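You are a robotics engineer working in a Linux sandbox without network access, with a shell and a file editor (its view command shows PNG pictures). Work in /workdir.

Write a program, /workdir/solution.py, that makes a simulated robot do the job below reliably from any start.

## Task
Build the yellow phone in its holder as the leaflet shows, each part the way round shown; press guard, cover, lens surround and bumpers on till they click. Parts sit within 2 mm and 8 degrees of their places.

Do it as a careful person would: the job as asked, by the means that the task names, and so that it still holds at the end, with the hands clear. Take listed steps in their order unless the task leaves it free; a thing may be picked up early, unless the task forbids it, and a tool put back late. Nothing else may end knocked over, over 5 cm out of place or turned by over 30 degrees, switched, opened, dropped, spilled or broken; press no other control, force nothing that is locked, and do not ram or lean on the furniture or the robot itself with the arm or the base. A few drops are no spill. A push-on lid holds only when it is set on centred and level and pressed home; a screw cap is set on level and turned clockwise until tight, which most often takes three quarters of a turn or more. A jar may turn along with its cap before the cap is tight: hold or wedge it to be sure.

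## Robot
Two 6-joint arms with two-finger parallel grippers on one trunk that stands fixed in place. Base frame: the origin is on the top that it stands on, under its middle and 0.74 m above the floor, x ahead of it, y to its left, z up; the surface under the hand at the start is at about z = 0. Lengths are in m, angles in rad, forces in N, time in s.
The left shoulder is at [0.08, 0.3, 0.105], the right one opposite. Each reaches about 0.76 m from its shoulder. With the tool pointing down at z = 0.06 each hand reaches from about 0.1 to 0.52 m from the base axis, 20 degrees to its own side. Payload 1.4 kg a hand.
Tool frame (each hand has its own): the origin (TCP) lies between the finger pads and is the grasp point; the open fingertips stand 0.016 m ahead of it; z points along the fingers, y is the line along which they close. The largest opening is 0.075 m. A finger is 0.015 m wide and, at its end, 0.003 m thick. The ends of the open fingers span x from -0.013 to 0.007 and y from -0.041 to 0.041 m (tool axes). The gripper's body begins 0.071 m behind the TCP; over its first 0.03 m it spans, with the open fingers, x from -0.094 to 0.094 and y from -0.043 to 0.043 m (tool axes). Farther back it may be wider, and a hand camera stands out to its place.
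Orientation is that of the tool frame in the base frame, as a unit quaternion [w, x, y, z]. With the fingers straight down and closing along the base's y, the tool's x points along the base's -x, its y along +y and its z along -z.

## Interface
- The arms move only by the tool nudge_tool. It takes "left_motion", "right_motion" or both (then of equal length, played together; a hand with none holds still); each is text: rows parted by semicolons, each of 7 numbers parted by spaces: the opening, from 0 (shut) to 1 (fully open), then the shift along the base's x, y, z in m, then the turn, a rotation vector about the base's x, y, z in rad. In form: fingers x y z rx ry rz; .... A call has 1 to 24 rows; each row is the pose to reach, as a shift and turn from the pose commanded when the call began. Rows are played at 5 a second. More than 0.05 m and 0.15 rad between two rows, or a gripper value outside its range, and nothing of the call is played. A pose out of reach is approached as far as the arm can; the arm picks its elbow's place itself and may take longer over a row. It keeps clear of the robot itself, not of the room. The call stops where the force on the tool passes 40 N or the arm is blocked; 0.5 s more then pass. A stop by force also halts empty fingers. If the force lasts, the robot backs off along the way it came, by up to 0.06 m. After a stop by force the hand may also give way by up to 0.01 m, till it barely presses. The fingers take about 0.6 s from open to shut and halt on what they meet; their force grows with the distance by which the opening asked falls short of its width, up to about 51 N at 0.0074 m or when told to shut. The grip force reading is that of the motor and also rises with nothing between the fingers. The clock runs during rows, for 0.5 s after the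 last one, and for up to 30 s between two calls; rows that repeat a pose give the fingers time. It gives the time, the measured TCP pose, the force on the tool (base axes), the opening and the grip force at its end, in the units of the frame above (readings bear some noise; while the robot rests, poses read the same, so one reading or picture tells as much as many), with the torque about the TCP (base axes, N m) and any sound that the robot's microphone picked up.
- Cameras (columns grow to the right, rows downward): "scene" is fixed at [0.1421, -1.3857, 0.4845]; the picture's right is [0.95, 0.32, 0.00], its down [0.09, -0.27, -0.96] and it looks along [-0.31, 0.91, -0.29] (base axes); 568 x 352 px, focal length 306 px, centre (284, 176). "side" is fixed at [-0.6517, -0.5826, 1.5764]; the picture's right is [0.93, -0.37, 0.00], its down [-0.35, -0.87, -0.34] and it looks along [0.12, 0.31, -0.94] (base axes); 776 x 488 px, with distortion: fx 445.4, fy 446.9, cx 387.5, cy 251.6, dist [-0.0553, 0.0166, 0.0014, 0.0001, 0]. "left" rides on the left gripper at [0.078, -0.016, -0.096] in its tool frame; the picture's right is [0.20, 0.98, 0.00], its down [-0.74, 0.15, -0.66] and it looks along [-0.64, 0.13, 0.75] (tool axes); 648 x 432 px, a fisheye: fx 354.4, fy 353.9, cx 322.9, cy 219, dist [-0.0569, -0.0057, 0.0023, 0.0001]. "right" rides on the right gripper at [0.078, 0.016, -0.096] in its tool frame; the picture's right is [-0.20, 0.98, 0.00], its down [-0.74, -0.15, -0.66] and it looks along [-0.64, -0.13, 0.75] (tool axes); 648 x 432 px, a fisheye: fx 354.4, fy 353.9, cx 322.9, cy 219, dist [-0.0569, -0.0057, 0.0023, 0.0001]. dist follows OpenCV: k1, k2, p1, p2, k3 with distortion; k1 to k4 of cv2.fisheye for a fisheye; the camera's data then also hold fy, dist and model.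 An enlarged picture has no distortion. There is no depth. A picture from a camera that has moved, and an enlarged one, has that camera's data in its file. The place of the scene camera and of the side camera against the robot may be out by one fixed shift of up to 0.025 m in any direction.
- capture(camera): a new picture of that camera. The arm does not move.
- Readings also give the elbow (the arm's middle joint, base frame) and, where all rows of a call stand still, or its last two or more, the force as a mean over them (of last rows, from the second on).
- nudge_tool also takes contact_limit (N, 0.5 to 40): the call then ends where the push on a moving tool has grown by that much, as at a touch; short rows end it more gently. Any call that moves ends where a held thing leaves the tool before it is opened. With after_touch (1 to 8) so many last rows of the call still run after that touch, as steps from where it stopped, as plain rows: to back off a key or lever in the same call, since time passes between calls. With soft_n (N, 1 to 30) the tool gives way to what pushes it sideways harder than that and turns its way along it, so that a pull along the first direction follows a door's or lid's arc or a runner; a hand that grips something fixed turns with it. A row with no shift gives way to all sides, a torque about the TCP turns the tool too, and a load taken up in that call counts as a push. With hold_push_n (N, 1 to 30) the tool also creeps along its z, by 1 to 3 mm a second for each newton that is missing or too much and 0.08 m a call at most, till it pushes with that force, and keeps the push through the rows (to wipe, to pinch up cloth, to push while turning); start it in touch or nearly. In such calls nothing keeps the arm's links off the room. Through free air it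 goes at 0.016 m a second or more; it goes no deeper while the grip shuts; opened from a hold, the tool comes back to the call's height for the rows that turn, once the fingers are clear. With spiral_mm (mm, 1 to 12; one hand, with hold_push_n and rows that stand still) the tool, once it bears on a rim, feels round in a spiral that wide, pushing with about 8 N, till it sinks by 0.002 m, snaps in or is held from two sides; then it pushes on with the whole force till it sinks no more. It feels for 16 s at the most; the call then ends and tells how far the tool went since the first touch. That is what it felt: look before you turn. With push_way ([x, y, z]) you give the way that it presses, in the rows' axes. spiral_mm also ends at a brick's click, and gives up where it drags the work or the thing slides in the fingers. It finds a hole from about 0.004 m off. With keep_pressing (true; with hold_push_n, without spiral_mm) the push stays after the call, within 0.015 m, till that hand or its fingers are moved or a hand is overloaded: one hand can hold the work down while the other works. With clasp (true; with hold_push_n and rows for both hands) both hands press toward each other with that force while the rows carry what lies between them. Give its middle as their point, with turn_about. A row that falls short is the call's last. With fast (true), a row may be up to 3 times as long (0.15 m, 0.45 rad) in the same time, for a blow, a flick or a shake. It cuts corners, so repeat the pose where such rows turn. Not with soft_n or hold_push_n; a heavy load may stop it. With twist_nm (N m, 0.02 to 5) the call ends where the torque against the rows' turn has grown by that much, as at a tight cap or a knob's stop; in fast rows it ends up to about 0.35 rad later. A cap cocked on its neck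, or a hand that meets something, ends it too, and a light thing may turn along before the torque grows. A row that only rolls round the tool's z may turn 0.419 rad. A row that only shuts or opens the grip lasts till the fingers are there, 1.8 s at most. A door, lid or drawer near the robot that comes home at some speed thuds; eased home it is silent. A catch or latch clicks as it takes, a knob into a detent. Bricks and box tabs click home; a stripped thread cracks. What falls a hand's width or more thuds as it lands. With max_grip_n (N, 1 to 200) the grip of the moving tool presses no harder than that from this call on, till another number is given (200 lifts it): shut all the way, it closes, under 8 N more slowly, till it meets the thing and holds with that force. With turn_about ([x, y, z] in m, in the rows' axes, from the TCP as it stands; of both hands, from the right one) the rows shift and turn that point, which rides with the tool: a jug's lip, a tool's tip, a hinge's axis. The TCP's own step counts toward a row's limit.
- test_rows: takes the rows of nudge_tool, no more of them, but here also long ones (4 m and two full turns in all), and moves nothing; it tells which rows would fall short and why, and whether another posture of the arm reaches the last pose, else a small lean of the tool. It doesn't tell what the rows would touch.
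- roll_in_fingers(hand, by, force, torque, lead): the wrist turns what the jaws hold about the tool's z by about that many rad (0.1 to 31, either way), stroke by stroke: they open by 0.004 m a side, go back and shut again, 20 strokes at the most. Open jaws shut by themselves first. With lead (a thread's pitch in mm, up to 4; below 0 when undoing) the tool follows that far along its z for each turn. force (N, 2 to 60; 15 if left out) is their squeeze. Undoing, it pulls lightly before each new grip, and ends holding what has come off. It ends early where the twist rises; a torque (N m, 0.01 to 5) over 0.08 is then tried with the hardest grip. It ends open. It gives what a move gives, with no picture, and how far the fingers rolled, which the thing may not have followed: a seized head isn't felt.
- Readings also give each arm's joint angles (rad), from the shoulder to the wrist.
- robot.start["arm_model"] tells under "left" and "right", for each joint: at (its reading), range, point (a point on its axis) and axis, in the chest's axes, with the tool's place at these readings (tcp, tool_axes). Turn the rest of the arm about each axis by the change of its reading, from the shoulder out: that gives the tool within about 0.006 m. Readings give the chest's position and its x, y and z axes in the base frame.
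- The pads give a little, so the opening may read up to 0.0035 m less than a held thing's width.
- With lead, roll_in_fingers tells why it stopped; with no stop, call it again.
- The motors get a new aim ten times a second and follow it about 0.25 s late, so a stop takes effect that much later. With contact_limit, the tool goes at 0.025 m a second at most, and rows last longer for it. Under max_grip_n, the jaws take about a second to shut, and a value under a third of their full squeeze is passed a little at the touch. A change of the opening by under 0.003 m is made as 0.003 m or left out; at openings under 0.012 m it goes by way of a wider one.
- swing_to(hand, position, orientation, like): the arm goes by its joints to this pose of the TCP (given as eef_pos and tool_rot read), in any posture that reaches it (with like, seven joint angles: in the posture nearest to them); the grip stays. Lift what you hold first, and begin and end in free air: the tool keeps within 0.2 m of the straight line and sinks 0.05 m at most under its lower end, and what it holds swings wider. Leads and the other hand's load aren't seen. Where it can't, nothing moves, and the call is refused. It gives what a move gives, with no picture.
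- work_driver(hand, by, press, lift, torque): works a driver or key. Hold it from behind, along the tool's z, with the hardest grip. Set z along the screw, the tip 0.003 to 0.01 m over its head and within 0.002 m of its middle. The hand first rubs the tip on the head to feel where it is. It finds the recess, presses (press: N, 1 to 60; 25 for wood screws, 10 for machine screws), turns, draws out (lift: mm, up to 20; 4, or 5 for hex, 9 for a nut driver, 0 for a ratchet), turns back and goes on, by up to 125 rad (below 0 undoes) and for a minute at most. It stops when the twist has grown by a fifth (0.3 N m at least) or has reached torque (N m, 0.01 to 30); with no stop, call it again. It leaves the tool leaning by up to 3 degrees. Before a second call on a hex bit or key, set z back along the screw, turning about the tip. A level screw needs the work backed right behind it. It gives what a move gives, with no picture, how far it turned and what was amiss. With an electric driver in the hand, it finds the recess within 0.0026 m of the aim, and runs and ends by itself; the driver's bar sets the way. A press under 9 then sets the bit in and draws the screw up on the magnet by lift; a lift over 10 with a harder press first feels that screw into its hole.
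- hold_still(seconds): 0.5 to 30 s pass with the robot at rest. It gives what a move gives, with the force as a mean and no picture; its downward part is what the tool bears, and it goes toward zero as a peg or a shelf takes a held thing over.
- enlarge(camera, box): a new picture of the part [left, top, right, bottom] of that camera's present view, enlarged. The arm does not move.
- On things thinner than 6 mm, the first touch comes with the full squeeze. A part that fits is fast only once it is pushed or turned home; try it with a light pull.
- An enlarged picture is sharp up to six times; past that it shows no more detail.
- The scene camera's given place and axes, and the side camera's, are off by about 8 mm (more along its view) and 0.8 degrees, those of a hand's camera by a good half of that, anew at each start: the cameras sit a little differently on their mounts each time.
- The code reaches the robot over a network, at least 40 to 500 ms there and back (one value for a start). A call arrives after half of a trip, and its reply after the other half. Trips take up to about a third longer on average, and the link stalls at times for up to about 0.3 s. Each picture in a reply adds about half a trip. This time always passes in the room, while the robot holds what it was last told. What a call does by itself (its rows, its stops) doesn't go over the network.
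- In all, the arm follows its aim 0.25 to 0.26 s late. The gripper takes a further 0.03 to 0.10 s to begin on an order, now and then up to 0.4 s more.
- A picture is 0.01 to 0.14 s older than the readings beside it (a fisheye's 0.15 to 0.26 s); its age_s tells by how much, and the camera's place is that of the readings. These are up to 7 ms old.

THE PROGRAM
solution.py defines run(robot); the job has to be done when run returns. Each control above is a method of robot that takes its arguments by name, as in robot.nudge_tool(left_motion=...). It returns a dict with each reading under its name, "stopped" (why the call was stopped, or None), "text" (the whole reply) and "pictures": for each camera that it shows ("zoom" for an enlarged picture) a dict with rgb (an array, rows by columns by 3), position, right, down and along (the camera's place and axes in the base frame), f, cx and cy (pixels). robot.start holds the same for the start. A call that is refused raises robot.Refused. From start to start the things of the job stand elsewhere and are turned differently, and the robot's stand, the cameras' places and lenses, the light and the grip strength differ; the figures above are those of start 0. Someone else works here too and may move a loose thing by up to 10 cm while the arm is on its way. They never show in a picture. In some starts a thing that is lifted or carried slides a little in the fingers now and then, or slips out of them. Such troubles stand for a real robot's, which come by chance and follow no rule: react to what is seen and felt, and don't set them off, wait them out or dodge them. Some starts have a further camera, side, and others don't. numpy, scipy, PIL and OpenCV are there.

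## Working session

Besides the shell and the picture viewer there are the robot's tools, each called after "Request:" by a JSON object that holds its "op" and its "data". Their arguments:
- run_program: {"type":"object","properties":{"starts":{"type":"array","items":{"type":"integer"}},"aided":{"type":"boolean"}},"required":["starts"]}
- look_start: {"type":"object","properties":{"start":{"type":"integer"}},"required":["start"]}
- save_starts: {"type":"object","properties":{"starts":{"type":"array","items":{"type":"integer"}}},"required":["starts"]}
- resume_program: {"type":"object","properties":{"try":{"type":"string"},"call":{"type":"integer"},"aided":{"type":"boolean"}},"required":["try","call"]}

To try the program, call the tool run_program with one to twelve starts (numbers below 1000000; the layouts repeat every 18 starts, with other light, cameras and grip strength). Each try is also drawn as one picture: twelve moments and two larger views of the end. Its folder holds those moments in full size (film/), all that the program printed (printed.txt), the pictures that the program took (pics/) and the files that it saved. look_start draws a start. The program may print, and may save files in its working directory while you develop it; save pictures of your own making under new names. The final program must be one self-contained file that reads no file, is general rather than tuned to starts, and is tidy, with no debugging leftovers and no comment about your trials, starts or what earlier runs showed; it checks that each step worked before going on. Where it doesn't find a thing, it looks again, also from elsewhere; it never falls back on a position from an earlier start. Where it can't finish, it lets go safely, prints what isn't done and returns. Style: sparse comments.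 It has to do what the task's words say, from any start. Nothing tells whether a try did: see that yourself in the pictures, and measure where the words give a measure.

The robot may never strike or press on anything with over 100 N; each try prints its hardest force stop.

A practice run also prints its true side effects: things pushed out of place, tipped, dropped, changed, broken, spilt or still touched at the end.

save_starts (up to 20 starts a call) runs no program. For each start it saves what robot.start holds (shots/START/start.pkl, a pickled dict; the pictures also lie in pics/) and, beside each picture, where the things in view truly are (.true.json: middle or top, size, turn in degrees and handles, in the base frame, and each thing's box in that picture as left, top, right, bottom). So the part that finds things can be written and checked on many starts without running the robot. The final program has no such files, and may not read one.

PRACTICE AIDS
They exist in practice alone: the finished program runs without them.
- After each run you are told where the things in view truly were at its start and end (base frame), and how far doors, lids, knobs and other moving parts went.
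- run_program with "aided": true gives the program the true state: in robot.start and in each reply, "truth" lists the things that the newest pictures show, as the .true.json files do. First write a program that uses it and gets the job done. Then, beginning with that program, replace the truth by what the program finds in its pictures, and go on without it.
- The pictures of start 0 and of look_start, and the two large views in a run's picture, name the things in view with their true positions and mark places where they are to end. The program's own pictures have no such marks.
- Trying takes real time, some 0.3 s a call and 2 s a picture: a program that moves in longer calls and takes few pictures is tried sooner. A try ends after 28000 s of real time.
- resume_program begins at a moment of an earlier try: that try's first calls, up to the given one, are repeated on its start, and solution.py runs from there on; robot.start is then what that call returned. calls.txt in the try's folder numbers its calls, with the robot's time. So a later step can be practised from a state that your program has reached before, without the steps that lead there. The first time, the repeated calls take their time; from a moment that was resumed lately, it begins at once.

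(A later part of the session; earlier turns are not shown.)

```bash
cd /workdir; cat src/e_arm.py; cat dev/common.py; cat dev/e38.py
```

```text
TIP = pose(16.85 * Z)
OPEN, CRUISE = 75.0, 42.0


def reading_pose(reply, side):
    w, x, y, z = reply[side + '_tool_rot']
    return pose(np.array(reply[side + '_eef_pos']) * 1000, Rotation.from_quat([x, y, z, w]).as_matrix()) @ TIP


def body_distance(points):
    """The distance to the arms' feet and shoulders and to the post between them, in the base frame."""
    low, high = np.array([[(62, 228, 0), (94, 275, 0), (0, 0, 0), (-7, 0, 0)],
                          [(62, 372, 44), (94, 325, 150), (0, 0, 42), (-7, 0, 400)]])
    points = np.where(Y, abs(points), points)[..., None, :]
    return (norm(points - np.clip(points, low, high)) - (39, 20, 50, 18)).min(-1)


class Chain:
    """The joints of one arm, as read. Works on stacks of postures too."""

    def __init__(self, start, side):
        m = {k: np.array(v) for k, v in start['arm_model'][side].items()}
        self.used = norm(m['axis']) > 0.5
        self.zero, self.limits = m['at'][self.used], m['range'][self.used]
        chest = np.array(start['chest position']) * 1000
        self.points, self.axes = m['point'][self.used] * 1000 + chest, unit(m['axis'][self.used])
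        self.tool = pose(m['tcp'] * 1000 + chest, Rotation.from_matrix(m['tool_axes'].T).as_matrix()) @ TIP

    def forward(self, q):
        """The tool's pose and its Jacobian."""
        T = pose(np.zeros(q.shape[:-1] + (3,)))
        axes, points = [], []
        for i, (axis, point) in enumerate(zip(self.axes, self.points)):
            axes.append(T[..., :3, :3] @ axis)
            points.append(T[..., :3, :3] @ point + T[..., :3, 3])
            R = turn(axis * (q[..., i:i + 1] - self.zero[i]))
            T = T @ pose(point - R @ point, R)
        T = T @ self.tool
        columns = [np.concatenate([np.cross(a, T[..., :3, 3] - p), a], -1) for a, p in zip(axes, points)]
        return T, np.stack(columns, -1)

    def inverse(self, T, q=None):
        """Joint angles for T, and whether they reach it."""
        if q is None:
            q = np.zeros(T.shape[:-2] + (6,)) + self.zero
            wrist = (T @ (inv(self.tool) @ np.r_[self.points[5], 1]))[..., :3] - self.points[0]
            bearing = np.arctan2(wrist[..., 1], wrist[..., 0])
            roll = np.arctan2(-T[..., 0, 1], T[..., 1, 1]) - bearing
            q[..., 0] = bearing * self.axes[0, 2]
            q[..., 5] = ((roll + np.pi) % (2 * np.pi) - np.pi) * np.sign(self.axes[5, 2])
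        for _ in range(16):
            now, J = self.forward(q)
            scale = np.array([1, 1, 1, 200, 200, 200])
            miss, J = gap(T, now) * scale, J * scale[:, None]
            if abs(miss).max() < 0.005:
                break
            Jt = np.swapaxes(J, -1, -2)
            step = np.linalg.solve(Jt @ J + 4 * np.eye(6), Jt @ miss[..., None])[..., 0]
            q = q + step * np.minimum(1, 0.4 / (abs(step).max(-1, keepdims=True) + 1e-9))
        return q, abs(miss).max(-1) < 0.1

    def margin(self, q):
        """The angle left to a joint's limit or to the stretched elbow."""
        return np.minimum(np.minimum(q - self.limits[:, 0], self.limits[:, 1] - q).min(-1), (q[..., 2] - 0.5) / 2)

    def room(self, q, opening):
        """Roughly, the room left between the hand and the robot's own body."""
        T, y = self.forward(q)[0], opening / 2
        balls = np.array([(-4, y, -20, 13), (0, y + 11, -68, 15), (96, 30, -100, 0), (-57, y - 7, -82, 38), (-5, 20, -98, 25)])
        balls = np.vstack([balls, balls * (1, -1, 1, 1)])
        return (body_distance(balls[:, :3] @ np.swapaxes(T[..., :3, :3], -1, -2) + T[..., None, :3, 3]) - balls[:, 3]).min(-1)


class Arm:
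    """One arm with its camera. Poses are true ones, in the work axes."""

    # Joint offsets, sag of the three pitch joints, the camera's turn on its mount, the base's shift.
    DOUBT = np.r_[8 * DEG, [3 * DEG] * 5, [4 * DEG / 1000] * 3, [0.4 * DEG] * 3, 40, 40, 2]

    def __init__(self, robot, side, relief):
        self.robot, self.side, self.relief = robot, side, relief
        self.out = 1 if side == 'left' else -1
        self.chain = Chain(robot.start, side)
        self.lens = {k: v for k, v in robot.start['pictures'][side].items() if k != 'rgb'}
        self.lens_pose = inv(reading_pose(robot.start, side)) @ self.picture_pose(self.lens)
        self.base = pose()
        self.errors = np.zeros(len(self.DOUBT))
        self.sightings, self.barred = [], []
        self.balance = [np.array([0.455, 1, 1.43])]
        self.local = np.zeros(6)
        self.grip, self.load = OPEN, None
        self.parked = self.clicked = self.height_known = False
        self.note(robot.start)
        self.aim = self.read

    @staticmethod
    def picture_pose(p):
        return pose(p['position'] * 1000, Rotation.from_matrix(np.c_[p['right'], p['down'], p['along']]).as_matrix())

    def note(self, reply):
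        self.reply = reply
        joints = np.array(reply[self.side + '_joint angles'])[self.chain.used]
        self.read = reading_pose(reply, self.side)
        # The joints give the orientation more finely than the rounded quaternion.
        self.read[:3, :3] = self.chain.forward(joints)[0][:3, :3]
        self.q = self.chain.inverse(self.read, joints)[0]
        self.opening = reply[self.side + '_opening'] * 1000
        self.force = np.array(reply[self.side + '_ft_force'])
        self.clicked |= any('heard' in line and ('snap' in line or 'click' in line) for line in reply['text'].split('\n'))

    def bend(self, q, errors):
        bend = np.zeros(q.shape) + errors[:6]
        bend[..., 1:4] += errors[6:9] * self.chain.forward(q)[1][..., 2, 1:4]
        return bend

    def true_pose(self, q, errors):
        return self.base @ pose(errors[12:]) @ self.chain.forward(q + self.bend(q, errors))[0]

    def mount(self, errors):
        return pose(R=turn(errors[9:12])) @ self.lens_pose

    @property
    def tool(self):
        return shifted(self.true_pose(self.q, self.errors), self.local[:3], self.local[3:])

    @property
    def camera(self):
        return self.tool @ self.mount(self.errors)

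    @property
    def shoulder(self):
        return apply(self.base, (self.chain.points[0] + self.errors[12:]) * (1, 1, 0))

    def joints_for(self, T):
        """The readings at which the tool truly is at T, and their margin to the limits."""
        T = inv(self.base @ pose(self.errors[12:])) @ shifted(T, -self.local[:3], -self.local[3:])
        true, reached = self.chain.inverse(T)
        q = true - self.bend(true - self.bend(true, self.errors), self.errors)
        return q, np.where(reached, self.chain.margin(q), -9)

    def ease(self, T, opening):
        """The margin at poses, to the robot's body too; there is none near a pose that the robot would not take."""
        q, margin = self.joints_for(T)
        margin = np.minimum(margin, (self.chain.room(q, opening) + 6) / 400)
        for bar in self.barred:
            margin[(norm(T[:, :2, 3] - bar[:2, 3]) < 25) & ((T * bar)[:, :3, :3].sum((1, 2)) > 2.85)] = -9
        return margin

    def bar(self, T):
        self.barred.append(T)
        raise Trouble(f'the {self.side} hand did not get to {T[:3, 3].round()}')

    def calibrate(self):
        """Fits the arm's errors to the camera poses that were seen."""
        q, seen, weights = (np.array(column) for column in zip(*self.sightings))

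        def misses(errors):
            tools = self.true_pose(q, errors)
            miss = weights @ gap(seen @ inv(self.mount(errors)), tools)[..., None]
            return np.r_[miss.ravel(), errors / self.DOUBT]

        self.errors = least_squares(misses, self.errors, x_scale=self.DOUBT, loss='soft_l1', f_scale=2.5).x

    def rows(self, path, grip):
        steps = gap(np.array(path) @ inv(TIP), self.aim @ inv(TIP)) / [1000, 1000, 1000, 1, 1, 1]
        return {self.side + '_motion': ';'.join(' '.join(f'{v:.5f}' for v in (grip / OPEN, *step)) for step in steps)}

    def allows(self, poses, grip):
        """Asks the robot whether the hand can go through these poses."""
        q, margins = self.joints_for(poses)
        return margins.min() > 0 and 'short' not in self.robot.test_rows(**self.rows(self.chain.forward(q)[0], grip))['text']

    def play(self, path, grip=None, **options):
        """Plays read poses as rows, and keeps track of what is commanded."""
        self.grip = self.grip if grip is None else grip
        self.note(self.robot.nudge_tool(**self.rows(path, self.grip), **options))
        whole = not (self.reply['stopped'] or 'out of reach' in self.reply['text'])
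        self.aim, self.parked = path[-1] if whole else self.read, False
        if self.load and self.opening < max(self.load.width / 2, self.load.width - 7):
            self.load.part.T, part, self.load = self.tool @ self.load.hold, self.load.part, None
            raise Slipped(part)
        return whole

    def reading_for(self, T):
        q, margin = self.joints_for(T)
        if margin < -0.1:
            raise Trouble(f'the {self.side} hand cannot reach {T[..., :3, 3].round()}')
        return self.chain.forward(q)[0]

    def line(self, T, grip=None, pace=30.0, rest=0, **options):
        """A short straight move."""
        step = gap(self.reading_for(T), self.aim)
        n = int(np.clip(np.ceil(max(norm(step[:3]) / pace, norm(step[3:]) / 0.12)), 1, 24 - rest))
        path = [shifted(self.aim, *(step * k / n).reshape(2, 3)) for k in range(1, n + 1)]
        return self.play(path + path[-1:] * rest, grip, **options)

    def travel(self, T, grip=None, rest=1):
        """A move by the joints that sinks no lower than its ends and goes round what is in the way."""
        self.local = np.zeros(6)
        outline = np.vstack([hand_points(0, self.opening, 2)] + ([self.load.outline] if self.load else []))
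        goal, share = self.reading_for(T), np.linspace(0, 1, 200)

        def bulge(need):
            return np.clip((need - 200 * abs(share - share[:, None])).max(1), 0, 400 * np.minimum(share, 1 - share))[:, None]

        for attempt in range(4):
            q0, q1 = self.chain.inverse(self.aim, self.q)[0], self.chain.inverse(goal)[0]
            q = q0 + (q1 - q0) * share[:, None]
            true = self.true_pose(q, self.errors)
            rise = (true[0, 2, 3] + (true[-1, 2, 3] - true[0, 2, 3]) * share - true[:, 2, 3])[:, None] * Z
            aside = bulge(20 + 10 * attempt - self.chain.room(q, max(self.opening, grip or 0))) * X
            climb = bulge(self.relief.lift(shifted(true, rise + aside), outline, COVER_TOP + 5) + 4) * Z
            path = shifted(self.chain.forward(q)[0], rise + aside + climb)
            steps = gap(path[1:] @ inv(TIP), path[:-1] @ inv(TIP))
            length = np.r_[0, np.cumsum(np.maximum(norm(steps[:, :3]) / (30 if self.load else 42), norm(steps[:, 3:]) / 0.12))]
            n = max(int(np.ceil(length[-1])), 1)
            rows = list(path[np.searchsorted(length, length[-1] * np.arange(1, n) / n)]) + [goal] * (1 + rest)
            if self.play(rows[:24], grip) and len(rows) <= 24 or attempt and norm(gap(goal, self.read) * (1, 1, 1, 99, 99, 99)) < 12:
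                return
        self.bar(T)

    def rise(self, height, grip=None, pace=12.0):
        """Draws the hand up, keeping the fingers in their own planes."""
        way = Z - self.tool[:3, 1] * self.tool[2, 1]
        poses = shifted(self.tool, np.linspace(1, 0.1, 10)[:, None] * height * way / way[2])
        self.line(poses[np.argmax(self.joints_for(poses)[1] > -0.02)], grip, pace)

    def circle(self, T, radii, rise=0.7):
        """Goes round T at the given radii."""
        step = gap(self.reading_for(T), self.aim)
        if norm(step[:3]) > 20 or norm(step[3:]) > 0.08:
            self.line(T, pace=8)
        angles = np.arange(len(radii)) * np.pi / 2
        ways = np.c_[np.cos(angles), np.sin(angles), rise * np.cos(angles + 1)] * np.array(radii)[:, None]
        return self.play(list(shifted(self.reading_for(T), ways)))

    def settle(self, T, within=0.45, rise=0.7, radius=4.0):
        """Comes to rest at T; dying circles free the joints from their friction.

        A lasting miss is taken for sag and made up for, unless that does not help, as when the hand is caught.
        """
        sag = np.zeros((2, 3))
        for k in range(4):
            self.circle(T, np.linspace(radius, 0, 16), rise)
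            miss = gap(self.aim, self.read).reshape(2, 3)
            if norm(miss[0]) < within:
                return True
            if miss[0, 2] < -2.8 or k and norm(miss[0]) > 1.6 and norm(sag[0]) > 1:
                self.aim = shifted(self.aim, *sag)
                return False
            step = miss / (1 + 2.25 / (miss[0] @ miss[0]))
            self.aim, sag = shifted(self.aim, *-step), sag + step
        return True

    def fingers(self, grip, **options):
        return self.play([self.aim] * 2, grip, **options)

    def look(self, point=None, radius=40.0):
        """A picture of the whole view, or an enlarged one of so many mm round a point."""
        if point is None:
            return View(self.robot.capture(camera=self.side)['pictures'][self.side], self.camera)
        whole = View(self.lens, self.camera)
        size = np.array(self.robot.start['pictures'][self.side]['rgb'].shape[1::-1])
        half = np.clip(radius * whole.f[0] / norm(point - whole.eye), 54, 200)
        middle = np.clip(whole.project(np.asarray(point, float)), half, size - half)
        area = [int(v) for v in (*(middle - half), *(middle + half))]
        return View(self.robot.enlarge(camera=self.side, box=area)['pictures']['zoom'], self.camera)

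    def hand_solids(self, tool=None, margin=0.5):
        return placed(finger_solids(self.opening, margin), self.tool if tool is None else tool)

    def hand_hulls(self, tool):
        return [apply(tool, points) for points in finger_hulls(self.opening, 0.3)]

    def find_fingers(self):
        """Sets the camera's place on the hand from a picture of the open fingers."""
        view = self.look(self.tool[:3, 3], 64)
        view.T = self.lens_pose
        points, tangents, outward = finger_edges(OPEN)

        def contrast(inner, _, outer):
            return (outer - inner).mean(-1) * (inner.max(-1) < 150)

        def edges(T):
            return apply(T, points), tangents @ T[:3, :3].T, outward @ T[:3, :3].T, np.ones(len(points)), contrast

        shifts = np.mgrid[-15:16:1.5, -15:16:1.5, -27:28:3].reshape(3, -1).T @ view.T[:3, :3].T
        image = view.smooth(0.5 * view.pixels_per_mm(0 * Z))
        inner, outer = (sample(image, view.project(points + side * outward + shifts[:, None])) for side in (-1.2, 1.2))
        scores = np.clip(contrast(inner, None, outer), -20, 25).mean(1)
        doubt = doubt_in(view.T, (5, 5, 9), [0.45] * 3)
        best = max((Fit(view, edges, pose(shift), doubt, (3, 2, 1, 0.6, 0.4), pose()) for shift in shifts[np.argsort(-scores)[:6]]),
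                   key=lambda fit: fit.support)
        trace('fingers %.2f' % best.support, best.T[:3, 3] @ view.T[:3, :3])  #DBG
        if best.support > 0.7:
            self.lens_pose = inv(best.T) @ self.lens_pose
        return best.support > 0.7

    def fit_rig(self, view, doubt, reaches, trust=(1, 0.2, 0), covered=False, others=()):
        """The tool's pose that puts the rim, the mat's edge and its grid where the view shows them."""
        tool, hand = view.T @ inv(self.mount(self.errors)), finger_solids(self.opening, 0.7)

        def edges(A):
            T = A @ inv(tool)
            eye = apply(inv(T), view.eye)
            sets = rim_edges(eye, covered), mat_edges(eye), GRID
            rows = np.vstack([np.c_[s, np.full(len(s), k)] for k, s in enumerate(sets) if trust[k]])
            points = apply(T, rows[:, :3])
            rows = rows[view.inside(view.project(points)) & (unit(points - view.eye) @ view.T[:3, 2] > 0.65)]
            rows = rows[~hidden(rows[:, :3], eye, placed(hand, inv(T) @ tool) + list(others))]
            normals, kind = rows[:, 3:6] @ T[:3, :3].T, rows[:, 6].astype(int)
            return (apply(T, rows[:, :3]), np.cross(T[:3, 2], normals), normals, np.array(trust)[kind],
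                    rig_contrast(kind))

        fit = Fit(view, edges, tool, doubt, reaches, grain=0.2 if trust[2] else 0)
        fit.T = tool @ inv(fit.T) @ tool
        return fit

    def note_sighting(self, fit):
        """Adds a pose that was seen to the calibration."""
        play = np.diag([0.6, 0.6, 0.4, 0.12 * DEG, 0.12 * DEG, 0.12 * DEG]) ** 2
        seen = inv(fit.information + np.diag([1e-4] * 3 + [1] * 3))
        self.sightings.append((self.q, fit.T @ self.mount(self.errors), np.linalg.cholesky(inv(play + seen)).T))
        self.calibrate()


import pickle, time, traceback
np.set_printoptions(precision=2, suppress=True, linewidth=220)
TRACE = open('trace.txt', 'w'); LOGF = open('log.pkl', 'wb'); COUNT = [0, 0]; T0 = time.time()
def trace(*a):
    print(*a, file=TRACE, flush=True)
def describe(p):
    if p is None: return 'none'
    return '%s %s t%.0f y%.0f w%.0f sh%.2f su%.2f' % (p.kind.name, p.middle.round(1), tilt_of(p.T) / DEG, np.arctan2(p.T[1, 0], p.T[0, 0]) / DEG, p.worth, p.share, p.support)
def log(tag, arm, view, parts=(), **kw):
    jpg = cv2.imencode('.png', view.rgb, [cv2.IMWRITE_PNG_COMPRESSION, 1])[1]
    bench = JOB[0].bench
    pickle.dump(dict(tag=tag, side=arm.side, png=jpg, cam=(dict(f=view.f[0], fy=view.f[1], cx=view.centre[0] + .5, cy=view.centre[1] + .5, dist=view.dist), view.T),
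                     tool=view.T @ inv(arm.mount(arm.errors)), opening=arm.opening, parts=[(p.kind.name, p.T) for p in parts if p], balance=np.median(arm.balance, 0),
                     bench=[(p.kind.name, p.T, p.seated) for p in bench.parts], stands=bench.stands, leaflet=bench.leaflet, robot=bench.robot, truth=TRUTH[0], **kw), LOGF); LOGF.flush()
    trace('  [pic %d %s]' % (COUNT[0], tag)); COUNT[0] += 1
_play = Arm.play
def _traced_play(self, path, grip=None, **options):
    whole = 'slip'
    try:
        whole = _play(self, path, grip, **options)
        return whole
    finally:
        off = gap(path[-1], self.read)
        extra = [l for l in self.reply['text'].split('\n') if l and not l.startswith(('left_', 'right_', 'chest', 'clock', 'left joints', 'right joints', 'stops so far'))]
        trace('.%.0f' % self.reply['clock'], self.side[0], len(path), options or '', self.tool[:3, 3].round(1), 'off', off[:3].round(1), (off[3:] / DEG).round(1), 'F', self.force, 'op %.1f' % self.opening,
              '' if whole is True else 'BROKEN', extra or '')
Arm.play = _traced_play
JOB = []; TRUTH = [None]
_init = Job.__init__
def _job_init(self, robot):
    _init(self, robot); JOB.append(self)
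Job.__init__ = _job_init
_run = run
def run(robot):
    try:
        _run(robot)
    except Exception:
        trace(traceback.format_exc()); raise
    finally:
        import resource; trace('END real %.0f s, cpu %.0f s, %d MB' % (time.time() - T0, time.process_time(), resource.getrusage(0).ru_maxrss / 1024))


import zlib
class Spy:
    def __init__(s, r): s._r, s.start, s.Refused = r, r.start, r.Refused
    def __getattr__(s, n):
        def call(**k):
            r = getattr(s._r, n)(**k)
            if r.get('truth'): TRUTH[0] = r['truth']
            return r
        return call
DUE = [0]
_insert = Job.insert
def _drop_insert(self, move):
    if not DUE[0]:
        return _insert(self, move)
    DUE[0] -= 1
    arm, kind = move.arm, move.part.kind
    for _ in range(50):
        if kind.radius > 20:
            side = RNG.choice([1, 1, -1])
            p = np.array([side * RNG.uniform(25, 58), RNG.uniform(-45, 45) * (0.4 if kind is COVER else 1), 0])
            if RNG.random() < 0.25 and kind is not COVER: p = np.array([RNG.uniform(-25, 25), RNG.choice([1, -1]) * RNG.uniform(62, 90), 0])
        else:
            p = np.array([RNG.uniform(-45, 45), RNG.uniform(-80, 80), 0]) if RNG.random() < 0.5 else move.goal[:3, 3] * (1, 1, 0) + RNG.normal(0, 7, 3) * (1, 1, 0)
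        T = pose(p + Z * RNG.uniform(32, 45), turn(Z * RNG.normal(0, 0.25)) @ move.goal[:3, :3]) @ inv(move.hold)
        if arm.ease(T[None], 60)[0] > 0.05: break
    self.go(arm, T)
    trace('DROP', kind.name, p)
    part = move.part; part.T = arm.tool @ move.hold; arm.load = None
    arm.fingers(min(move.width + 6, OPEN), max_grip_n=200); arm.fingers(arm.grip)
    raise Slipped(part)
Job.insert = _drop_insert
def _run(robot):
    global RNG
    RNG = np.random.default_rng(zlib.crc32(repr(robot.start['left_joint angles']).encode() + robot.start['pictures']['left']['rgb'].tobytes()))
    job = Job(Spy(robot)); job.survey()
    for kind, n in ((LOGIC, 2), (SELFIE, 1), (PORT, 2), (MOTOR, 2), (GUARD, 2), (BATTERY, 2), (COVER, 2), (SURROUND, 2)):
        DUE[0] = n
        try:
            job.install(kind, kind.places[0])
        except Lost as e:
            trace('LOST', e); print('LOST', e); DUE[0] = 0
    job.free_hands(); [park(a) for a in job.arms]
```

```bash
cd /workdir; cat dev/h.py; cat /tmp/t41.py; cat /tmp/t43.py; cat dev/p.py; ls -t /tmp/t4*.py | head
```

```text
import sys; sys.path[:0]=['/workdir','/workdir/dev']
from v import *
import time
np.set_printoptions(precision=2,suppress=True,linewidth=200)
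class FakeArm:
    def __init__(s,e):
        s.opening=e['opening']; s.errors=None; s.balance=[e['balance']]*3; s._m=inv(e['tool'])@e['cam'][1]; s.tool=e['tool']
    def mount(s,_): return s._m
    def ahead(s,p): return p[...,0]>-255
    hand_solids=Arm.hand_solids; hand_hulls=Arm.hand_hulls
def bench_of(e):
    b=Bench(); b.robot=e.get('robot',pose((-370,0,0))); b.leaflet=e['leaflet']; b.stands=list(e['stands'])
    for st in b.stands: b.fixed.paint(st,STAND)
    for n,T,seated in e['bench']:
        p=Part(K[n],T); p.seated=seated; b.parts.append(p)
    return b
def part_of(e,i=0): return Part(K[e['parts'][i][0]],e['parts'][i][1])
def sight_of(e):
    b=bench_of(e); wo=[]
    if e['parts'] and e['tag']!='tile':
        p=part_of(e); wo=[q for q in b.parts if q.kind is p.kind and norm(q.middle-p.middle)<8]
    return Sight(view_of(e),FakeArm(e),b,wo)
def describe(p):
    if p is None: return 'none'
    return '%s %s t%.0f y%.0f w%.0f sh%.2f su%.2f' % (p.kind.name[:7], p.middle.round(1), tilt_of(p.T) / DEG, np.arctan2(p.T[1, 0], p.T[0, 0]) / DEG, p.worth, p.share, p.support)
import types, json
def arms_of(s,bench):
    import off
    _,arms,F=off.layout(s%18)
    for a in arms: a.relief=bench.fixed
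    return arms
def full_bench(e):
    b=bench_of(e)
    if b.leaflet is not None:
        a,c=b.leaflet[0],b.leaflet[1]; d=unit(c-a)
        b.add_leaflet(pose((a+c)/2,turn(Z*(np.arctan2(d[1],d[0])-np.pi/2))))
    return b
def mdesc(m):
    if not m: return 'none'
    return '%s %s c%.1f t%.0f/%.0f hold %s open %.1f goal %s'%(m.arm.side[0],'F' if m.final else 'r',m.cost,180-tilt_of(m.part.T@inv(m.hold))/DEG,180-tilt_of(m.goal@inv(m.hold))/DEG,m.hold[:3,3].round(1),m.opening,m.goal[:3,3].round())
KEY={'logic board':'logic','blue camera':'blue cam','large camera':'large','earpiece':'earp','selfie camera':'selfie','port board':'port','loudspeaker':'loud','vibration motor':'motor','guard':'guard','battery':'battery','cover':'back cover','lens surround':'surround','bumper':'bumper'}
FS={}
def F_of(run):
    import off
    s=int(run.split('start')[1])%18
    if s not in FS: FS[s]=off.layout(s)[2]
    return FS[s]
def true_of(e,name,F,near=None):
    c=[t for t in e.get('truth') or [] if KEY[name] in t['name'] and 'centre' in t]
    if not c: return None
    t=min(c,key=lambda t:0 if near is None else norm(np.array(t['centre'])*1000-F-near))
    return np.array(t['centre'])*1000-F, t.get('tilt'), t['yaw']+90
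def tdesc(t): return 'none' if t is None else '%s t%.0f y%.0f'%(t[0].round(1),t[1],t[2])
import sys; sys.path[:0]=['/workdir','/workdir/dev']
from h import *
for run,idx in [a.split(':') for a in sys.argv[1:]]:
    L=load(run); s=int(run.split('start')[1])
    for i in idx.split(','):
        e=L[int(i)]; b=full_bench(e); p=part_of(e); b.parts=[q for q in b.parts if q.kind is not p.kind or q.seated]; b.add(p); arms=arms_of(s,b)
        t=time.time(); pl=Planner(arms,b,p,p.kind.places[0]); m=pl.plan(p)
        print(run,i,describe(p),len(list(grasp_families(p,pl.relief))),mdesc(m),'%.0f s'%(time.time()-t))
        arm=min(arms, key=lambda arm: norm(p.middle - arm.shoulder)); t=time.time(); S=pl.shoves(arm,p); print('  shoves',len(S),'%.0f s'%(time.time()-t))
        for (a,c),o in S[:2]: print('     ',a[:3,3],c[:3,3],a[:3,2],o)
import sys; sys.path[:0]=['/workdir','/workdir/dev']
from h import *
cases=[('038_start165','vibration motor',[232,233,234],(-13,-59,20)),('038_start168','vibration motor',[218,219,220],(-18,-52,20)),('038_start162','vibration motor',[231,232,233],(-12,57,20)),('037_start151','vibration motor',[118,119,120],(-19,-53,20))]
for run,name,idx,P in cases[int(sys.argv[1])::2]:
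    L=load(run); F=F_of(run); sights=[]; guesses=[]; kind=K[name]
    last=Part(kind,pose(np.array(P)-kind.middle))
    for i in idx:
        e=L[i]; b=full_bench(e); b.parts=[p for p in b.parts if p.kind is not kind]
        s=Sight(view_of(e),FakeArm(e),b); sights.append(s); t=time.time()
        guesses+=s.examine([kind],last)[:6]
        r=by_worth(agreed(sights,guesses) if sights[1:] else guesses)
        print(run,i,tdesc(true_of(e,name,F)),'%.0f s'%(time.time()-t),[describe(p) for p in r[:2]])
"""compact per-part report: dev/p.py RUNPREFIX"""
import sys,glob,re
ONLY=len(sys.argv)>2
def show(line):
    line=re.sub(r'(?: BROKEN(?:\([RF]\))?){3,}',lambda m:' B*%d%s'%(m[0].count('BROKEN'),'F'*('(F)' in m[0])+'R'*('(R)' in m[0])),line)
    line=re.sub(r' s{4,}',lambda m:' s*%d'%(len(m[0])-1),line)
    if not ONLY or re.search(r'!!|B\*|\([FR]\)|SHOVE|THUD|JAMM| s[s* ]| s$|END|Error|P[46]',line): print(line[:330]+(' ... '+line[-120:] if len(line)>450 else line[330:]))
for d in sorted(glob.glob('/workdir/runs/'+sys.argv[1]+'*')):
    print('##',d.split('/')[-1]); line=''; clock='0'; prev=''
    def nums(s): return [float(x) for x in re.findall(r'-?\d+\.?\d*(?:e-?\d+)?',s)]
    for l in open(d+'/trace.txt'):
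        l=l.rstrip()
        if l.startswith('.'):
            clock=l.split()[0][1:]
            if 'BROKEN' in l: line+=' BROKEN'+('(F)' if 'force' in l else '(R)' if 'reach' in l else '')
            if 'snap' in l: line+=' SNAP'
            if 'thud' in l: line+=' THUD'
        elif l.startswith('===== shove'): line+=' SHOVE'
        elif 'STRAY' in l: line+=' STRAY'
        elif l.startswith('fingers'): line+=' '+l[:12]
        elif l.startswith('====='):
            if line: show(line)
            m=re.match(r'===== (.*) (left|right) (final|relay) cost (\S+) hold (\[.*?\]) tilts (\S+) (\S+) (\S+)',l)
            line='%s %s %s %s c%s t%.0f/%.0f w%.0f'%(clock,m[1].split()[0 if m[1][:2] in('lo','bl','la','se','po') else -1][:6],m[2][0],m[3][0],m[4],float(m[6]),float(m[7]),float(m[8]))
        elif l.startswith('  miss'):
            n=nums(l)
            line+=' g' if len(n)==3 else ' m%.1f'%(n[0]**2+n[1]**2)**.5
        elif l.startswith('  held'): n=nums(l); line+=' h%+.1f'%(n[0]-n[1])
        elif l.startswith('  slide'):
            n=nums(l)[-6:]; s,r=sum(x*x for x in n[:3])**.5,sum(x*x for x in n[3:])**.5
            if s>1.2 or r>3: line+=' SLIDE%.1f/%.0f'%(s,r)
        elif l.startswith('  down'): line+=' '+l.strip().split(' | ')[0].replace(' ','')
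        elif l.startswith('  drop'): line+=' d%.1f'%nums(l)[0]
        elif l.startswith('  left'):
            n=nums(l)[-6:]; line+=' L(%.1f %.1f %.1f t%.0f y%.0f)'%(*n[:3],(n[3]**2+n[4]**2)**.5,n[5])
        elif l.startswith('  pressed'): n=nums(l); line+=' P%d:%.1f'%(n[0],n[1])
        elif l.startswith('!!!'): line+=' !!'+l[4:60]
        elif 'JAMMED' in l: line+=' JAMMED'
        elif l.startswith('DROP'): line+=' DROP'
        elif l.startswith('LOST'): line+=' !!LOST'
        elif l.startswith('  inspect'): line+=' i'
        elif l.startswith('  leads'): line+=' s' if not line.endswith('s') else 's'
        elif l.startswith(('END','Traceback')) or 'Error' in l: line+=' '+clock+' '+l
    show(line)
/tmp/t44.py
/tmp/t43.py
/tmp/t41.py
/tmp/t42.py
/tmp/t40.py
/tmp/t4.py
```

```bash
cd /workdir; cat /tmp/t44.py; python3 dev/p.py 038 x | cut -c1-200 | head -120
```

```text
import sys; sys.path[:0]=['/workdir','/workdir/dev']
from h import *
import glob
runs=sorted(d.split('/')[-1] for d in glob.glob('runs/03[378]_*') if 'start167' not in d)
for run in runs[int(sys.argv[1])::2]:
    try: L=load(run)
    except Exception as ex: print(run,ex); continue
    n=0
    for i,e in enumerate(L):
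        if e['tag']=='inspect' and e['parts'] and e['parts'][0][0]=='vibration motor' and n<4:
            p=part_of(e)
            if abs(p.T[2,2])<0.99: continue
            t=true_of(e,'vibration motor',F_of(run)) if e.get('truth') else None
            if t is not None and norm(t[0]-p.middle)>4: continue
            s=sight_of(e); T=p.T if p.T[2,2]>0 else MOTOR.twins(p.T)[0]
            a,b=s.laid(MOTOR,T),s.laid(MOTOR,MOTOR.twins(T)[0]); n+=1
            if max(a.support,b.support)<0.5: continue
            img=s.view.smooth(0.7)
            def col(y): return np.log(sample(img,s.view.project(apply(a.T,np.array([[(x,y,5.35) for x in np.linspace(-3,3,9)]])))).mean((0,1))+10)
            steps=[col(sg*1.6)-col(sg*3.5) for sg in (1,-1)]
            print(run[:3],run[-3:],i,'t%s'%(t and round(t[1])),'su %.2f %.2f w %.0f %.0f'%(a.support,b.support,a.worth,b.worth),np.mean(steps,0),'%.3f'%norm(np.mean(steps,0)))
    del L
## 038_start162
208 logic l f c5.0 t8/8 w25 g h-0.6 DROP !!slipped i i i
339 logic r f c12.9 t0/0 w25 g h-0.8 DROP !!slipped i i i
631 selfie l f c5.4 t8/8 w10 g g h-1.0 DROP !!slipped i
930 port r f c4.5 t0/0 w16 g h-1.0 DROP !!slipped i i
994 port r r c2.7 t0/0 w21 g h-21.0 !!the fingers did not get hold of the port board i i i
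1072 port l r c9.0 t7/2 w21 g h-21.0 !!the fingers did not get hold of the port board i i i
1139 port l r c7.5 t7/1 w21 g g h-21.0 !!the fingers did not get hold of the port board i i i
2327 port r r c2.1 t0/0 w16 g h-0.8 SLIDE0.4/7 BROKEN !!slipped i i
2708 port l r c2.1 t0/0 w16 g g h-0.8 SLIDE0.6/8 !!LOST i
2804 motor r f c1.3 t0/0 w9 g h-1.0 DROP !!slipped i i i s*5 i i i i i i s*30 i i i i i i i i i i i i i i i i i i i i i i i i i i s*5 i i i i i i s*30 i i i i i
3796 motor r f c1.5 t8/7 w9 g h-1.0 DROP !!slipped i
4042 guard l f c1.2 t8/8 w28 g g h-0.9 DROP !!slipped i i i
4138 guard l f c2.0 t16/19 w28 g h-0.9 DROP !!slipped i i i
4413 batter r f c3.7 t0/0 w55 g h-0.6 DROP !!slipped i i i
4606 batter r f c1.4 t0/0 w60 g h-0.8 DROP !!slipped i i i
4924 cover r f c4.5 t16/16 w59 g h-0.8 DROP !!slipped i i i
5074 cover r f c2.0 t0/0 w59 g h-59.4 !!the fingers did not get hold of the cover i
5116 cover l f c3.0 t0/0 w59 g h-0.8 DROP !!slipped i i i
5496 surrou l f c1.8 t0/0 w19 g h-1.0 DROP !!slipped i
5557 surrou l f c2.7 t0/0 w34 g g g g g h-1.1 DROP !!slipped i i s i i i
5789 surrou l f c1.8 t0/0 w19 g g h-1.0 m1.4 m0.8 down4.5/2.8/0.9 m0.5 down4.5/2.8/-1.2 m0.6 down4.5/2.8/1.4 m0.5 down4.5/2.8/0.8 d0.0 L(0.3 -0.1 0.2 t1 y-0) P0:0.0 L(0.5 -0.2 0.1 t2 y1) P4:0.0 L(-0.1
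6081 surrou l f c2.1 t0/0 w19 g h-1.0 m0.3 m0.2 down4.5/2.8/0.6 d0.0 L(0.4 0.0 0.1 t1 y-0) P0:0.0 L(0.3 -0.0 0.1 t1 y1) P4:0.0 L(0.3 -0.1 0.1 t2 y1) P6:0.0 !!the lens surround did not go home i
6322 surrou l f c2.1 t0/0 w19 g h-1.0 m0.3 m1.2 down4.5/2.8/-0.4 m0.3 down4.5/2.8/0.7 d0.0 L(-0.0 -0.2 0.2 t1 y-0) P0:0.0 L(0.0 -0.2 0.1 t2 y1) P4:0.0 L(-0.1 -0.2 0.1 t2 y1) P6:0.0 !!the lens surround
6570 surrou l f c2.1 t0/0 w19 g h-1.0 m0.6 m1.1 down4.5/2.8/1.3 m1.1 down4.5/2.8/0.4 m0.8 down4.5/2.8/1.8 m0.2 down4.5/2.8/0.2 d0.0 L(0.1 -0.3 0.1 t1 y-0) P0:0.0 L(0.0 -0.2 0.1 t1 y0) P4:0.0 L(-0.1 -0
6822 surrou l f c2.1 t0/0 w19 g h-1.0 m0.8 m0.4 down4.5/2.8/-0.1 d0.0 L(0.0 -0.3 0.2 t1 y-0) P0:0.0 L(-0.1 0.0 0.1 t1 y1) P4:0.0 L(-0.1 -0.2 0.1 t1 y1) P6:0.0 !!the lens surround did not go home i
7052 surrou l f c2.1 t0/0 w19 g h-1.0 m0.9 m1.1 down4.5/2.8/0.0 m0.1 down4.5/2.8/0.3 d0.0 L(-0.0 0.1 0.2 t1 y-0) P0:0.0 L(0.1 -0.1 0.1 t2 y0) P4:0.0 L(0.1 -0.2 0.1 t2 y1) P6:0.0 !!the lens surround di
7290 surrou l f c2.1 t0/0 w19 g g g h-1.0 m0.5 m0.7 down4.5/2.8/-0.6 m0.6 down4.5/2.8/0.2 m0.8 down4.5/2.8/0.2 m0.3 down4.5/2.8/-0.2 d0.0 L(-0.1 -0.3 0.3 t1 y-0) P0:0.0 L(0.1 -0.3 0.1 t1 y0) P4:0.0 L(
7582 surrou l f c2.1 t0/0 w19 g h-1.0 m0.4 m1.4 down4.5/2.8/-1.0 BROKEN !!slipped i i i L(2.4 -0.2 0.5 t3 y1) P0:0.0 L(2.4 -0.1 0.6 t3 y-0) STRAY P4:0.0 L(3.0 -0.2 0.6 t3 y0) P6:0.0 !!the lens surroun
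7839 surrou l f c1.7 t0/4 w19 g h-0.8 m1.3 m0.9 down4.5/2.8/0.1 m1.2 down4.5/2.8/0.9 m0.4 down4.5/2.8/-0.3 d0.0 L(0.3 -0.2 0.2 t1 y-0) P0:0.0 L(0.4 -0.3 0.1 t1 y1) P4:0.0 L(-0.0 -0.2 0.1 t1 y1) P6:0.0
8089 surrou l f c2.2 t0/0 w19 g h-1.0 m0.8 m0.3 down4.5/2.8/0.0 d0.0 L(0.4 -0.3 0.2 t1 y0) P0:0.0 L(0.3 -0.2 0.1 t1 y1) P4:0.0 L(-0.1 -0.1 0.1 t1 y1) P6:0.0 !!the lens surround did not go home i
8314 surrou l f c2.1 t0/0 w19 g h-1.0 m0.3 m1.2 down4.5/2.8/0.7 m0.7 down4.5/2.8/-1.1 m0.2 down4.5/2.8/0.4 d0.0 L(0.2 -0.1 0.2 t1 y-0) P0:0.0 L(0.3 -0.2 0.1 t1 y0) P4:0.0 L(-0.0 -0.1 0.1 t1 y1) P6:0.0
8591 surrou l f c2.1 t0/0 w19 g h-1.0 m0.2 m0.5 down4.5/2.8/-1.2 m0.1 down4.5/2.8/-0.5 d0.0 L(0.1 -0.1 0.2 t1 y-1) P0:0.0 L(0.2 -0.1 0.1 t2 y0) P4:0.0 L(-0.1 -0.2 0.1 t1 y1) P6:0.0 !!the lens surround
8844 surrou l f c2.1 t0/0 w19 g h-1.0 m0.1 m1.0 down4.5/2.8/-0.1 m0.6 down4.5/2.8/-0.1 m0.7 down4.5/2.8/-0.5 m0.2 down4.5/2.8/0.0 d0.0 L(-0.1 0.1 0.2 t1 y-0) P0:0.0 L(-0.1 0.2 0.1 t2 y0) P4:0.0 L(-0.1
9089 surrou l f c2.1 t0/0 w19 g h-1.0 m0.4 m0.8 down4.5/2.8/0.9 m0.4 down4.5/2.8/-1.2 m0.9 down4.5/2.8/0.7 m0.6 down4.5/2.8/0.1 m0.7 down4.5/2.8/1.3 m0.2 down4.5/2.8/-1.1 d0.0 L(0.4 0.0 0.3 t1 y-0) P0
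9412 surrou l f c2.2 t0/0 w19 g h-1.0 m0.4 m0.5 down4.5/2.8/1.8 m0.4 down4.5/2.8/-1.2 m0.3 down4.5/2.8/0.1 d0.0 L(-0.0 -0.3 0.2 t1 y-0) P0:0.0 L(-0.0 -0.1 0.1 t1 y1) P4:0.0 L(-0.1 -0.1 0.1 t1 y1) P6:0
9662 surrou l f c2.2 t0/0 w19 g h-1.0 m0.4 m0.5 down4.5/2.8/0.5 m0.5 down4.5/2.8/1.1 m0.9 down4.5/2.8/-0.0 m0.5 down4.5/2.8/-0.1 d0.0 L(0.4 -0.3 0.2 t1 y-0) P0:0.0 L(0.3 -0.3 0.1 t2 y0) P4:0.0 L(0.0 -
9912 surrou l f c2.2 t0/0 w19 g h-1.0 m0.1 m0.7 down4.5/2.8/-0.2 m0.2 down4.5/2.8/0.8 d0.0 L(0.1 -0.2 0.2 t1 y-0) P0:0.0 L(0.3 -0.3 0.1 t1 y0) P4:0.0 L(0.1 -0.3 0.1 t1 y1) P6:0.0 !!the lens surround d
10166 surrou l f c2.2 t0/0 w19 g h-1.0 m0.8 m0.1 down4.5/2.8/-0.4 d0.0 L(0.2 -0.1 0.2 t1 y-0) P0:0.0 L(0.2 -0.1 0.1 t1 y0) P4:0.0 L(-0.1 0.1 0.1 t2 y1) P6:0.0 !!the lens surround did not go home i
10392 surrou l f c2.2 t0/0 w19 g g g h-1.0 m0.8 m0.6 down4.5/2.8/0.2 m0.3 down4.5/2.8/-0.1 d0.0 L(0.0 -0.3 0.2 t1 y0) P0:0.0 L(-0.0 -0.2 0.1 t1 y1) P4:0.0 L(-0.1 -0.2 0.1 t1 y1) P6:0.0 !!the lens surr
## 038_start163
169 logic l f c4.0 t0/0 w25 g h-0.5 DROP !!slipped i
215 logic l f c4.4 t0/1 w25 g h-0.5 DROP !!slipped i i i
449 selfie l f c4.3 t0/0 w10 g h-0.9 DROP !!slipped i
762 port r f c4.5 t0/0 w16 g h-1.0 DROP !!slipped i i i
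2463 port r r c2.1 t0/0 w16 g h-1.0 SLIDE1.0/7 !!LOST i
2540 motor l f c1.3 t0/0 w9 g g h-1.0 DROP !!slipped i i i
2629 motor l r c9.5 t0/0 w9 g !!the vibration motor is not as it was i i i s*5 i i i
2784 motor r r c9.5 t0/0 w9 !!the vibration motor is not as it was i i i SHOVE i i i s*5 i i i i s*24 i i BROKEN(R) i i i i i i i i i i i i i i i i i i i i s*5 i i i i i i s*24 i i i i i i i i i i i i
4102 guard l f c0.8 t0/0 w28 g h-0.8 DROP !!slipped i i i
4220 guard l f c1.9 t0/0 w28 g h-0.8 DROP !!slipped i i i
4439 batter r f c2.8 t0/0 w60 g h-0.8 DROP !!slipped i i i
4518 batter l f c1.8 t1/5 w60 g h-0.8 DROP !!slipped i i i
4742 cover l f c2.2 t0/0 w59 g h-1.0 DROP !!slipped i i i SHOVE i i i
4857 cover r f c2.5 t4/0 w59 g h-46.1 !!the fingers did not get hold of the cover i i i
5063 cover l f c2.3 t0/0 w59 g h-1.0 DROP !!slipped i i i SHOVE i i i SHOVE i i i
5414 surrou r f c1.3 t8/9 w19 g h-1.0 DROP !!slipped i i i
5520 surrou l f c1.7 t0/0 w34 g h-1.0 DROP !!slipped i i i
5628 surrou l f c1.7 t0/0 w34 g g h-1.0 m1.1 m0.2 down4.5/2.8/0.2 d1.3 L(0.2 -0.3 0.8 t1 y0) SNAP P0:0.0 5737 END real 4532 s, cpu 982 s, 452 MB
## 038_start164
194 logic l f c5.0 t8/8 w25 g h-0.7 DROP !!slipped i i i
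347 logic r f c13.0 t0/0 w25 g h-0.7 DROP !!slipped i i i
726 selfie l f c5.0 t8/8 w10 g g h-0.8 DROP !!slipped i i
1143 port r f c4.5 t0/0 w16 g g h-0.9 DROP !!slipped i SHOVE i
1256 port r r c2.1 t0/0 w16 g h-16.0 !!the fingers did not get hold of the port board i i SHOVE i i SHOVE i i SHOVE i i i
1524 port r r c7.4 t3/25 w21 g g g g g h-21.0 !!the fingers did not get hold of the port board i i SHOVE i i SHOVE i i SHOVE i i SHOVE i i SHOVE i i SHOVE i i SHOVE i i SHOVE i i SHOVE i i SHOVE i i S
2477 port r r c2.1 t0/0 w16 g h-16.0 !!the fingers did not get hold of the port board i
2520 port l r c4.0 t16/16 w16 g h-16.0 !!the fingers did not get hold of the port board i i i
2595 port r r c9.6 t24/32 w16 g g h-16.0 !!the fingers did not get hold of the port board i i SHOVE !!LOST i
2726 motor r f c1.1 t0/0 w9 g h-1.2 DROP !!slipped i i i
2794 motor r f c2.6 t8/8 w9 g h-1.2 DROP !!slipped i i i
2980 guard l f c1.2 t8/8 w28 g g h-0.8 DROP !!slipped i i i
3154 guard r f c1.9 t0/0 w28 g h-0.8 DROP !!slipped i i i
3429 batter r f c3.7 t0/0 w55 g h-0.6 DROP !!slipped i i i
3564 batter r f c1.4 t0/0 w60 g h-0.6 DROP !!slipped i i i
3715 batter r f c1.4 t0/0 w60 g h-0.6 BROKEN !!slipped i i i
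3765 batter r f c1.4 t0/0 w60 !!the battery is not as it was i i i
3873 batter r f c1.4 t0/0 w60 g h-60.0 !!the fingers did not get hold of the battery i
4130 cover r f c4.5 t16/16 w59 g h-59.4 !!the fingers did not get hold of the cover i
4179 cover r f c6.2 t39/39 w59 g h-0.8 DROP !!slipped i i i
4317 cover r f c2.1 t0/0 w59 g g h-0.8 DROP !!slipped i
4589 surrou l f c1.9 t0/0 w34 g h-1.2 DROP !!slipped i i i
4715 surrou l f c1.9 t0/0 w34 g h-1.2 DROP !!slipped i i i
4838 surrou l f c1.9 t0/0 w34 g h-1.2 m0.3 m1.0 down4.5/2.8/0.4 m0.3 down4.5/2.8/-0.6 d1.1 L(0.2 -0.1 0.8 t1 y-0) SNAP P0:0.0 4965 END real 4070 s, cpu 811 s, 408 MB
## 038_start165
180 logic l f c5.4 t8/8 w25 g g h-0.7 DROP !!slipped i i i
329 logic r f c12.9 t0/0 w25 g h-0.7 DROP !!slipped i i i
587 selfie l f c6.2 t16/16 w10 g h-1.0 DROP !!slipped i
811 port r f c4.3 t1/0 w16 g h-0.7 DROP !!slipped i i i SHOVE i i i
973 port r f c13.3 t0/0 w16 g h-12.4 !!the fingers did not get hold of the port board i i i
2239 port r r c2.1 t0/0 w16 g h-12.4 !!the fingers did not get hold of the port board i i i
2388 port l r c2.1 t0/0 w16 g h-0.7 SLIDE0.9/7 !!LOST i
2451 motor r f c1.4 t8/8 w9 g h-0.9 DROP !!slipped i i i s*5 i i i i i s*30 i i i i i i i BROKEN(R) i i i i i i i i i i i i i i i i i i s*5 i i i i i i s*30 i i i i i i i i i i i i i i i i i i i i i i
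3819 guard l f c1.5 t8/8 w28 g g h-1.1 DROP !!slipped i i i
3979 guard r f c1.8 t0/0 w28 g h-0.8 DROP !!slipped i i i
4252 batter r f c2.0 t0/0 w60 g h-0.6 BROKEN !!slipped i
4294 batter r f c2.0 t0/0 w60 g g h-0.3 DROP !!slipped i i i
4586 cover r f c4.1 t16/16 w59 g g g h-0.9 DROP !!slipped i i i
4740 cover r f c1.9 t0/0 w59 g h-0.9 DROP !!slipped i i i
5041 surrou r f c1.2 t8/8 w19 g h-1.1 DROP !!slipped i
5078 surrou r f c2.8 t0/0 w34 g g g h-1.2 DROP !!slipped i
5142 surrou r f c2.9 t0/0 w34 g g h-1.2 m1.7 m0.6 down4.5/2.8/0.0 m0.3 down4.5/2.8/-0.4 d0.9 L(-0.2 0.6 1.1 t0 y1) !!the lens surround did not go home i i i s THUD s*4 i i s*30 i i i i i i i i i i i i
## 038_start166
171 logic l f c4.1 t0/0 w25 g h-0.6 DROP !!slipped i i i
235 logic l r c9.1 t17/33 w25 !!the logic board is not as it was i i i
397 logic r f c13.2 t0/0 w25 g h-0.9 DROP !!slipped i i i
719 selfie l f c5.7 t16/16 w10 g g h-0.8 DROP !!slipped i i s i i i
1099 port r f c4.5 t0/0 w16 g h-0.8 DROP !!slipped i i i s*33 i i i i i i i i s*33 i i i i i i i i i s*33 i i i i i i i i i !!LOST i
1852 motor l f c1.3 t0/0 w9 g h-0.9 DROP !!slipped i i i
1906 motor l f c1.0 t0/0 w9 g h-0.9 DROP !!slipped i i i s*5 i i i i i i s*28 i i i i i i i i i i i i i i i i i i i i i s*5 i i i i i i s*28 i i i i i i i i i i i i i i i i i i i i i i i i s*5 i i i
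2920 motor r r c4.2 t17/10 w9 g h-9.0 !!the fingers did not get hold of the vibration motor i i i s*5 i i i i i i s*28 i i i i i i i i i i i i i i i i i i i i i i s*5 i i i i i i SHOVE i i i SHOVE i i
4784 guard l f c0.8 t0/0 w28 g g g h-0.7 DROP !!slipped i i i
4868 guard l f c0.9 t1/4 w28 g h-0.7 DROP !!slipped i i i
4983 guard l f c1.5 t0/0 w28 g g h-0.7 m0.7 m1.0 m0.3 m0.3 down8.8/2.3/0.9 m0.3 down8.8/2.3/1.0 m0.5 down8.8/2.3/0.9 m0.7 down8.8/2.3/1.0 m0.4 down8.8/2.3/1.0 d0.0 L(0.8 0.2 1.9 t2 y0) P0:0.0 L(0.9 -0
5319 guard l f c0.9 t6/1 w28 g g g h-1.1 m0.8 m0.6 m0.9 m0.3 m0.7 down8.8/2.3/1.4 m0.4 m0.9 down8.8/2.3/1.5 m0.7 m0.2 m0.8 down8.8/2.3/1.4 m1.1 m0.5 m0.8 down8.8/2.3/1.4 m0.3 m0.9 down8.8/2.3/1.3 m0.6
5811 guard l f c0.9 t4/4 w28 g h-0.7 m1.8 m0.7 m0.5 m1.1 down8.8/2.3/1.4 m1.0 m0.2 m0.7 down8.8/2.3/1.3 m0.5 down8.8/2.3/1.2 m0.5 down8.8/2.3/1.3 m0.4 down8.8/2.3/1.2 m0.3 down8.8/2.3/1.2 d0.2 L(-0.2 
6251 guard l f c1.5 t0/0 w28 g h-0.7 m0.8 m0.1 m0.3 down8.8/2.3/1.4 m1.7 m1.0 m0.4 m0.4 down8.8/2.3/1.3 m1.5 m0.5 m0.4 down8.8/2.3/1.2 m0.1 down8.8/2.3/1.1 m0.4 down8.8/2.3/1.0 d0.0 L(-0.6 -0.1 1.5 t2
6586 guard l f c1.1 t8/2 w28 g h-0.7 m2.3 m0.9 m0.2 m0.4 down8.8/2.3/1.1 m0.4 down8.8/2.3/1.0 m0.5 down8.8/2.3/1.0 m0.4 down8.8/2.3/0.9 d0.3 L(-0.1 -0.0 2.0 t4 y1) P0:0.0 L(-0.1 -0.1 1.9 t4 y1) P4:0.0
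6884 guard l f c1.0 t0/5 w28 g g h-1.1 m1.4 m0.1 m0.3 down8.8/2.3/1.3 m0.6 m0.3 m0.5 down8.8/2.3/1.4 m1.1 m1.4 m0.5 m0.5 down8.8/2.3/1.1 m0.3 down8.8/2.3/1.0 d0.7 L(-0.7 -0.1 1.2 t1 y0) P0:0.0 L(-0.1 
7254 guard l f c1.0 t0/5 w28 g h-0.7 m1.4 m1.0 m0.5 m0.6 down8.8/2.3/1.4 m0.1 m0.2 down8.8/2.3/0.9 m0.3 down8.8/2.3/1.0 m0.3 down8.8/2.3/1.0 d0.2 L(-0.7 0.4 1.1 t1 y-1) P0:0.0 L(-0.1 -0.3 2.0 t4 y3) PTraceback (most recent call last):
  File "/workdir/dev/p.py", line 22, in <module>
    if line: show(line)
             ~~~~^^^^^^
  File "/workdir/dev/p.py", line 7, in show
    if not ONLY or re.search(r'!!|B\*|\([FR]\)|SHOVE|THUD|JAMM| s[s* ]| s$|END|Error|P[46]',line): print(line[:330]+(' ... '+line[-120:] if len(line)>450 else line[330:]))
                                                                                                   ~~~~~^^^^^^^^^^^^^^^^^^^^^^^^^^^^^^^^^^^^^^^^^^^^^^^^^^^^^^^^^^^^^^^^^^^
BrokenPipeError: [Errno 32] Broken pipe
```

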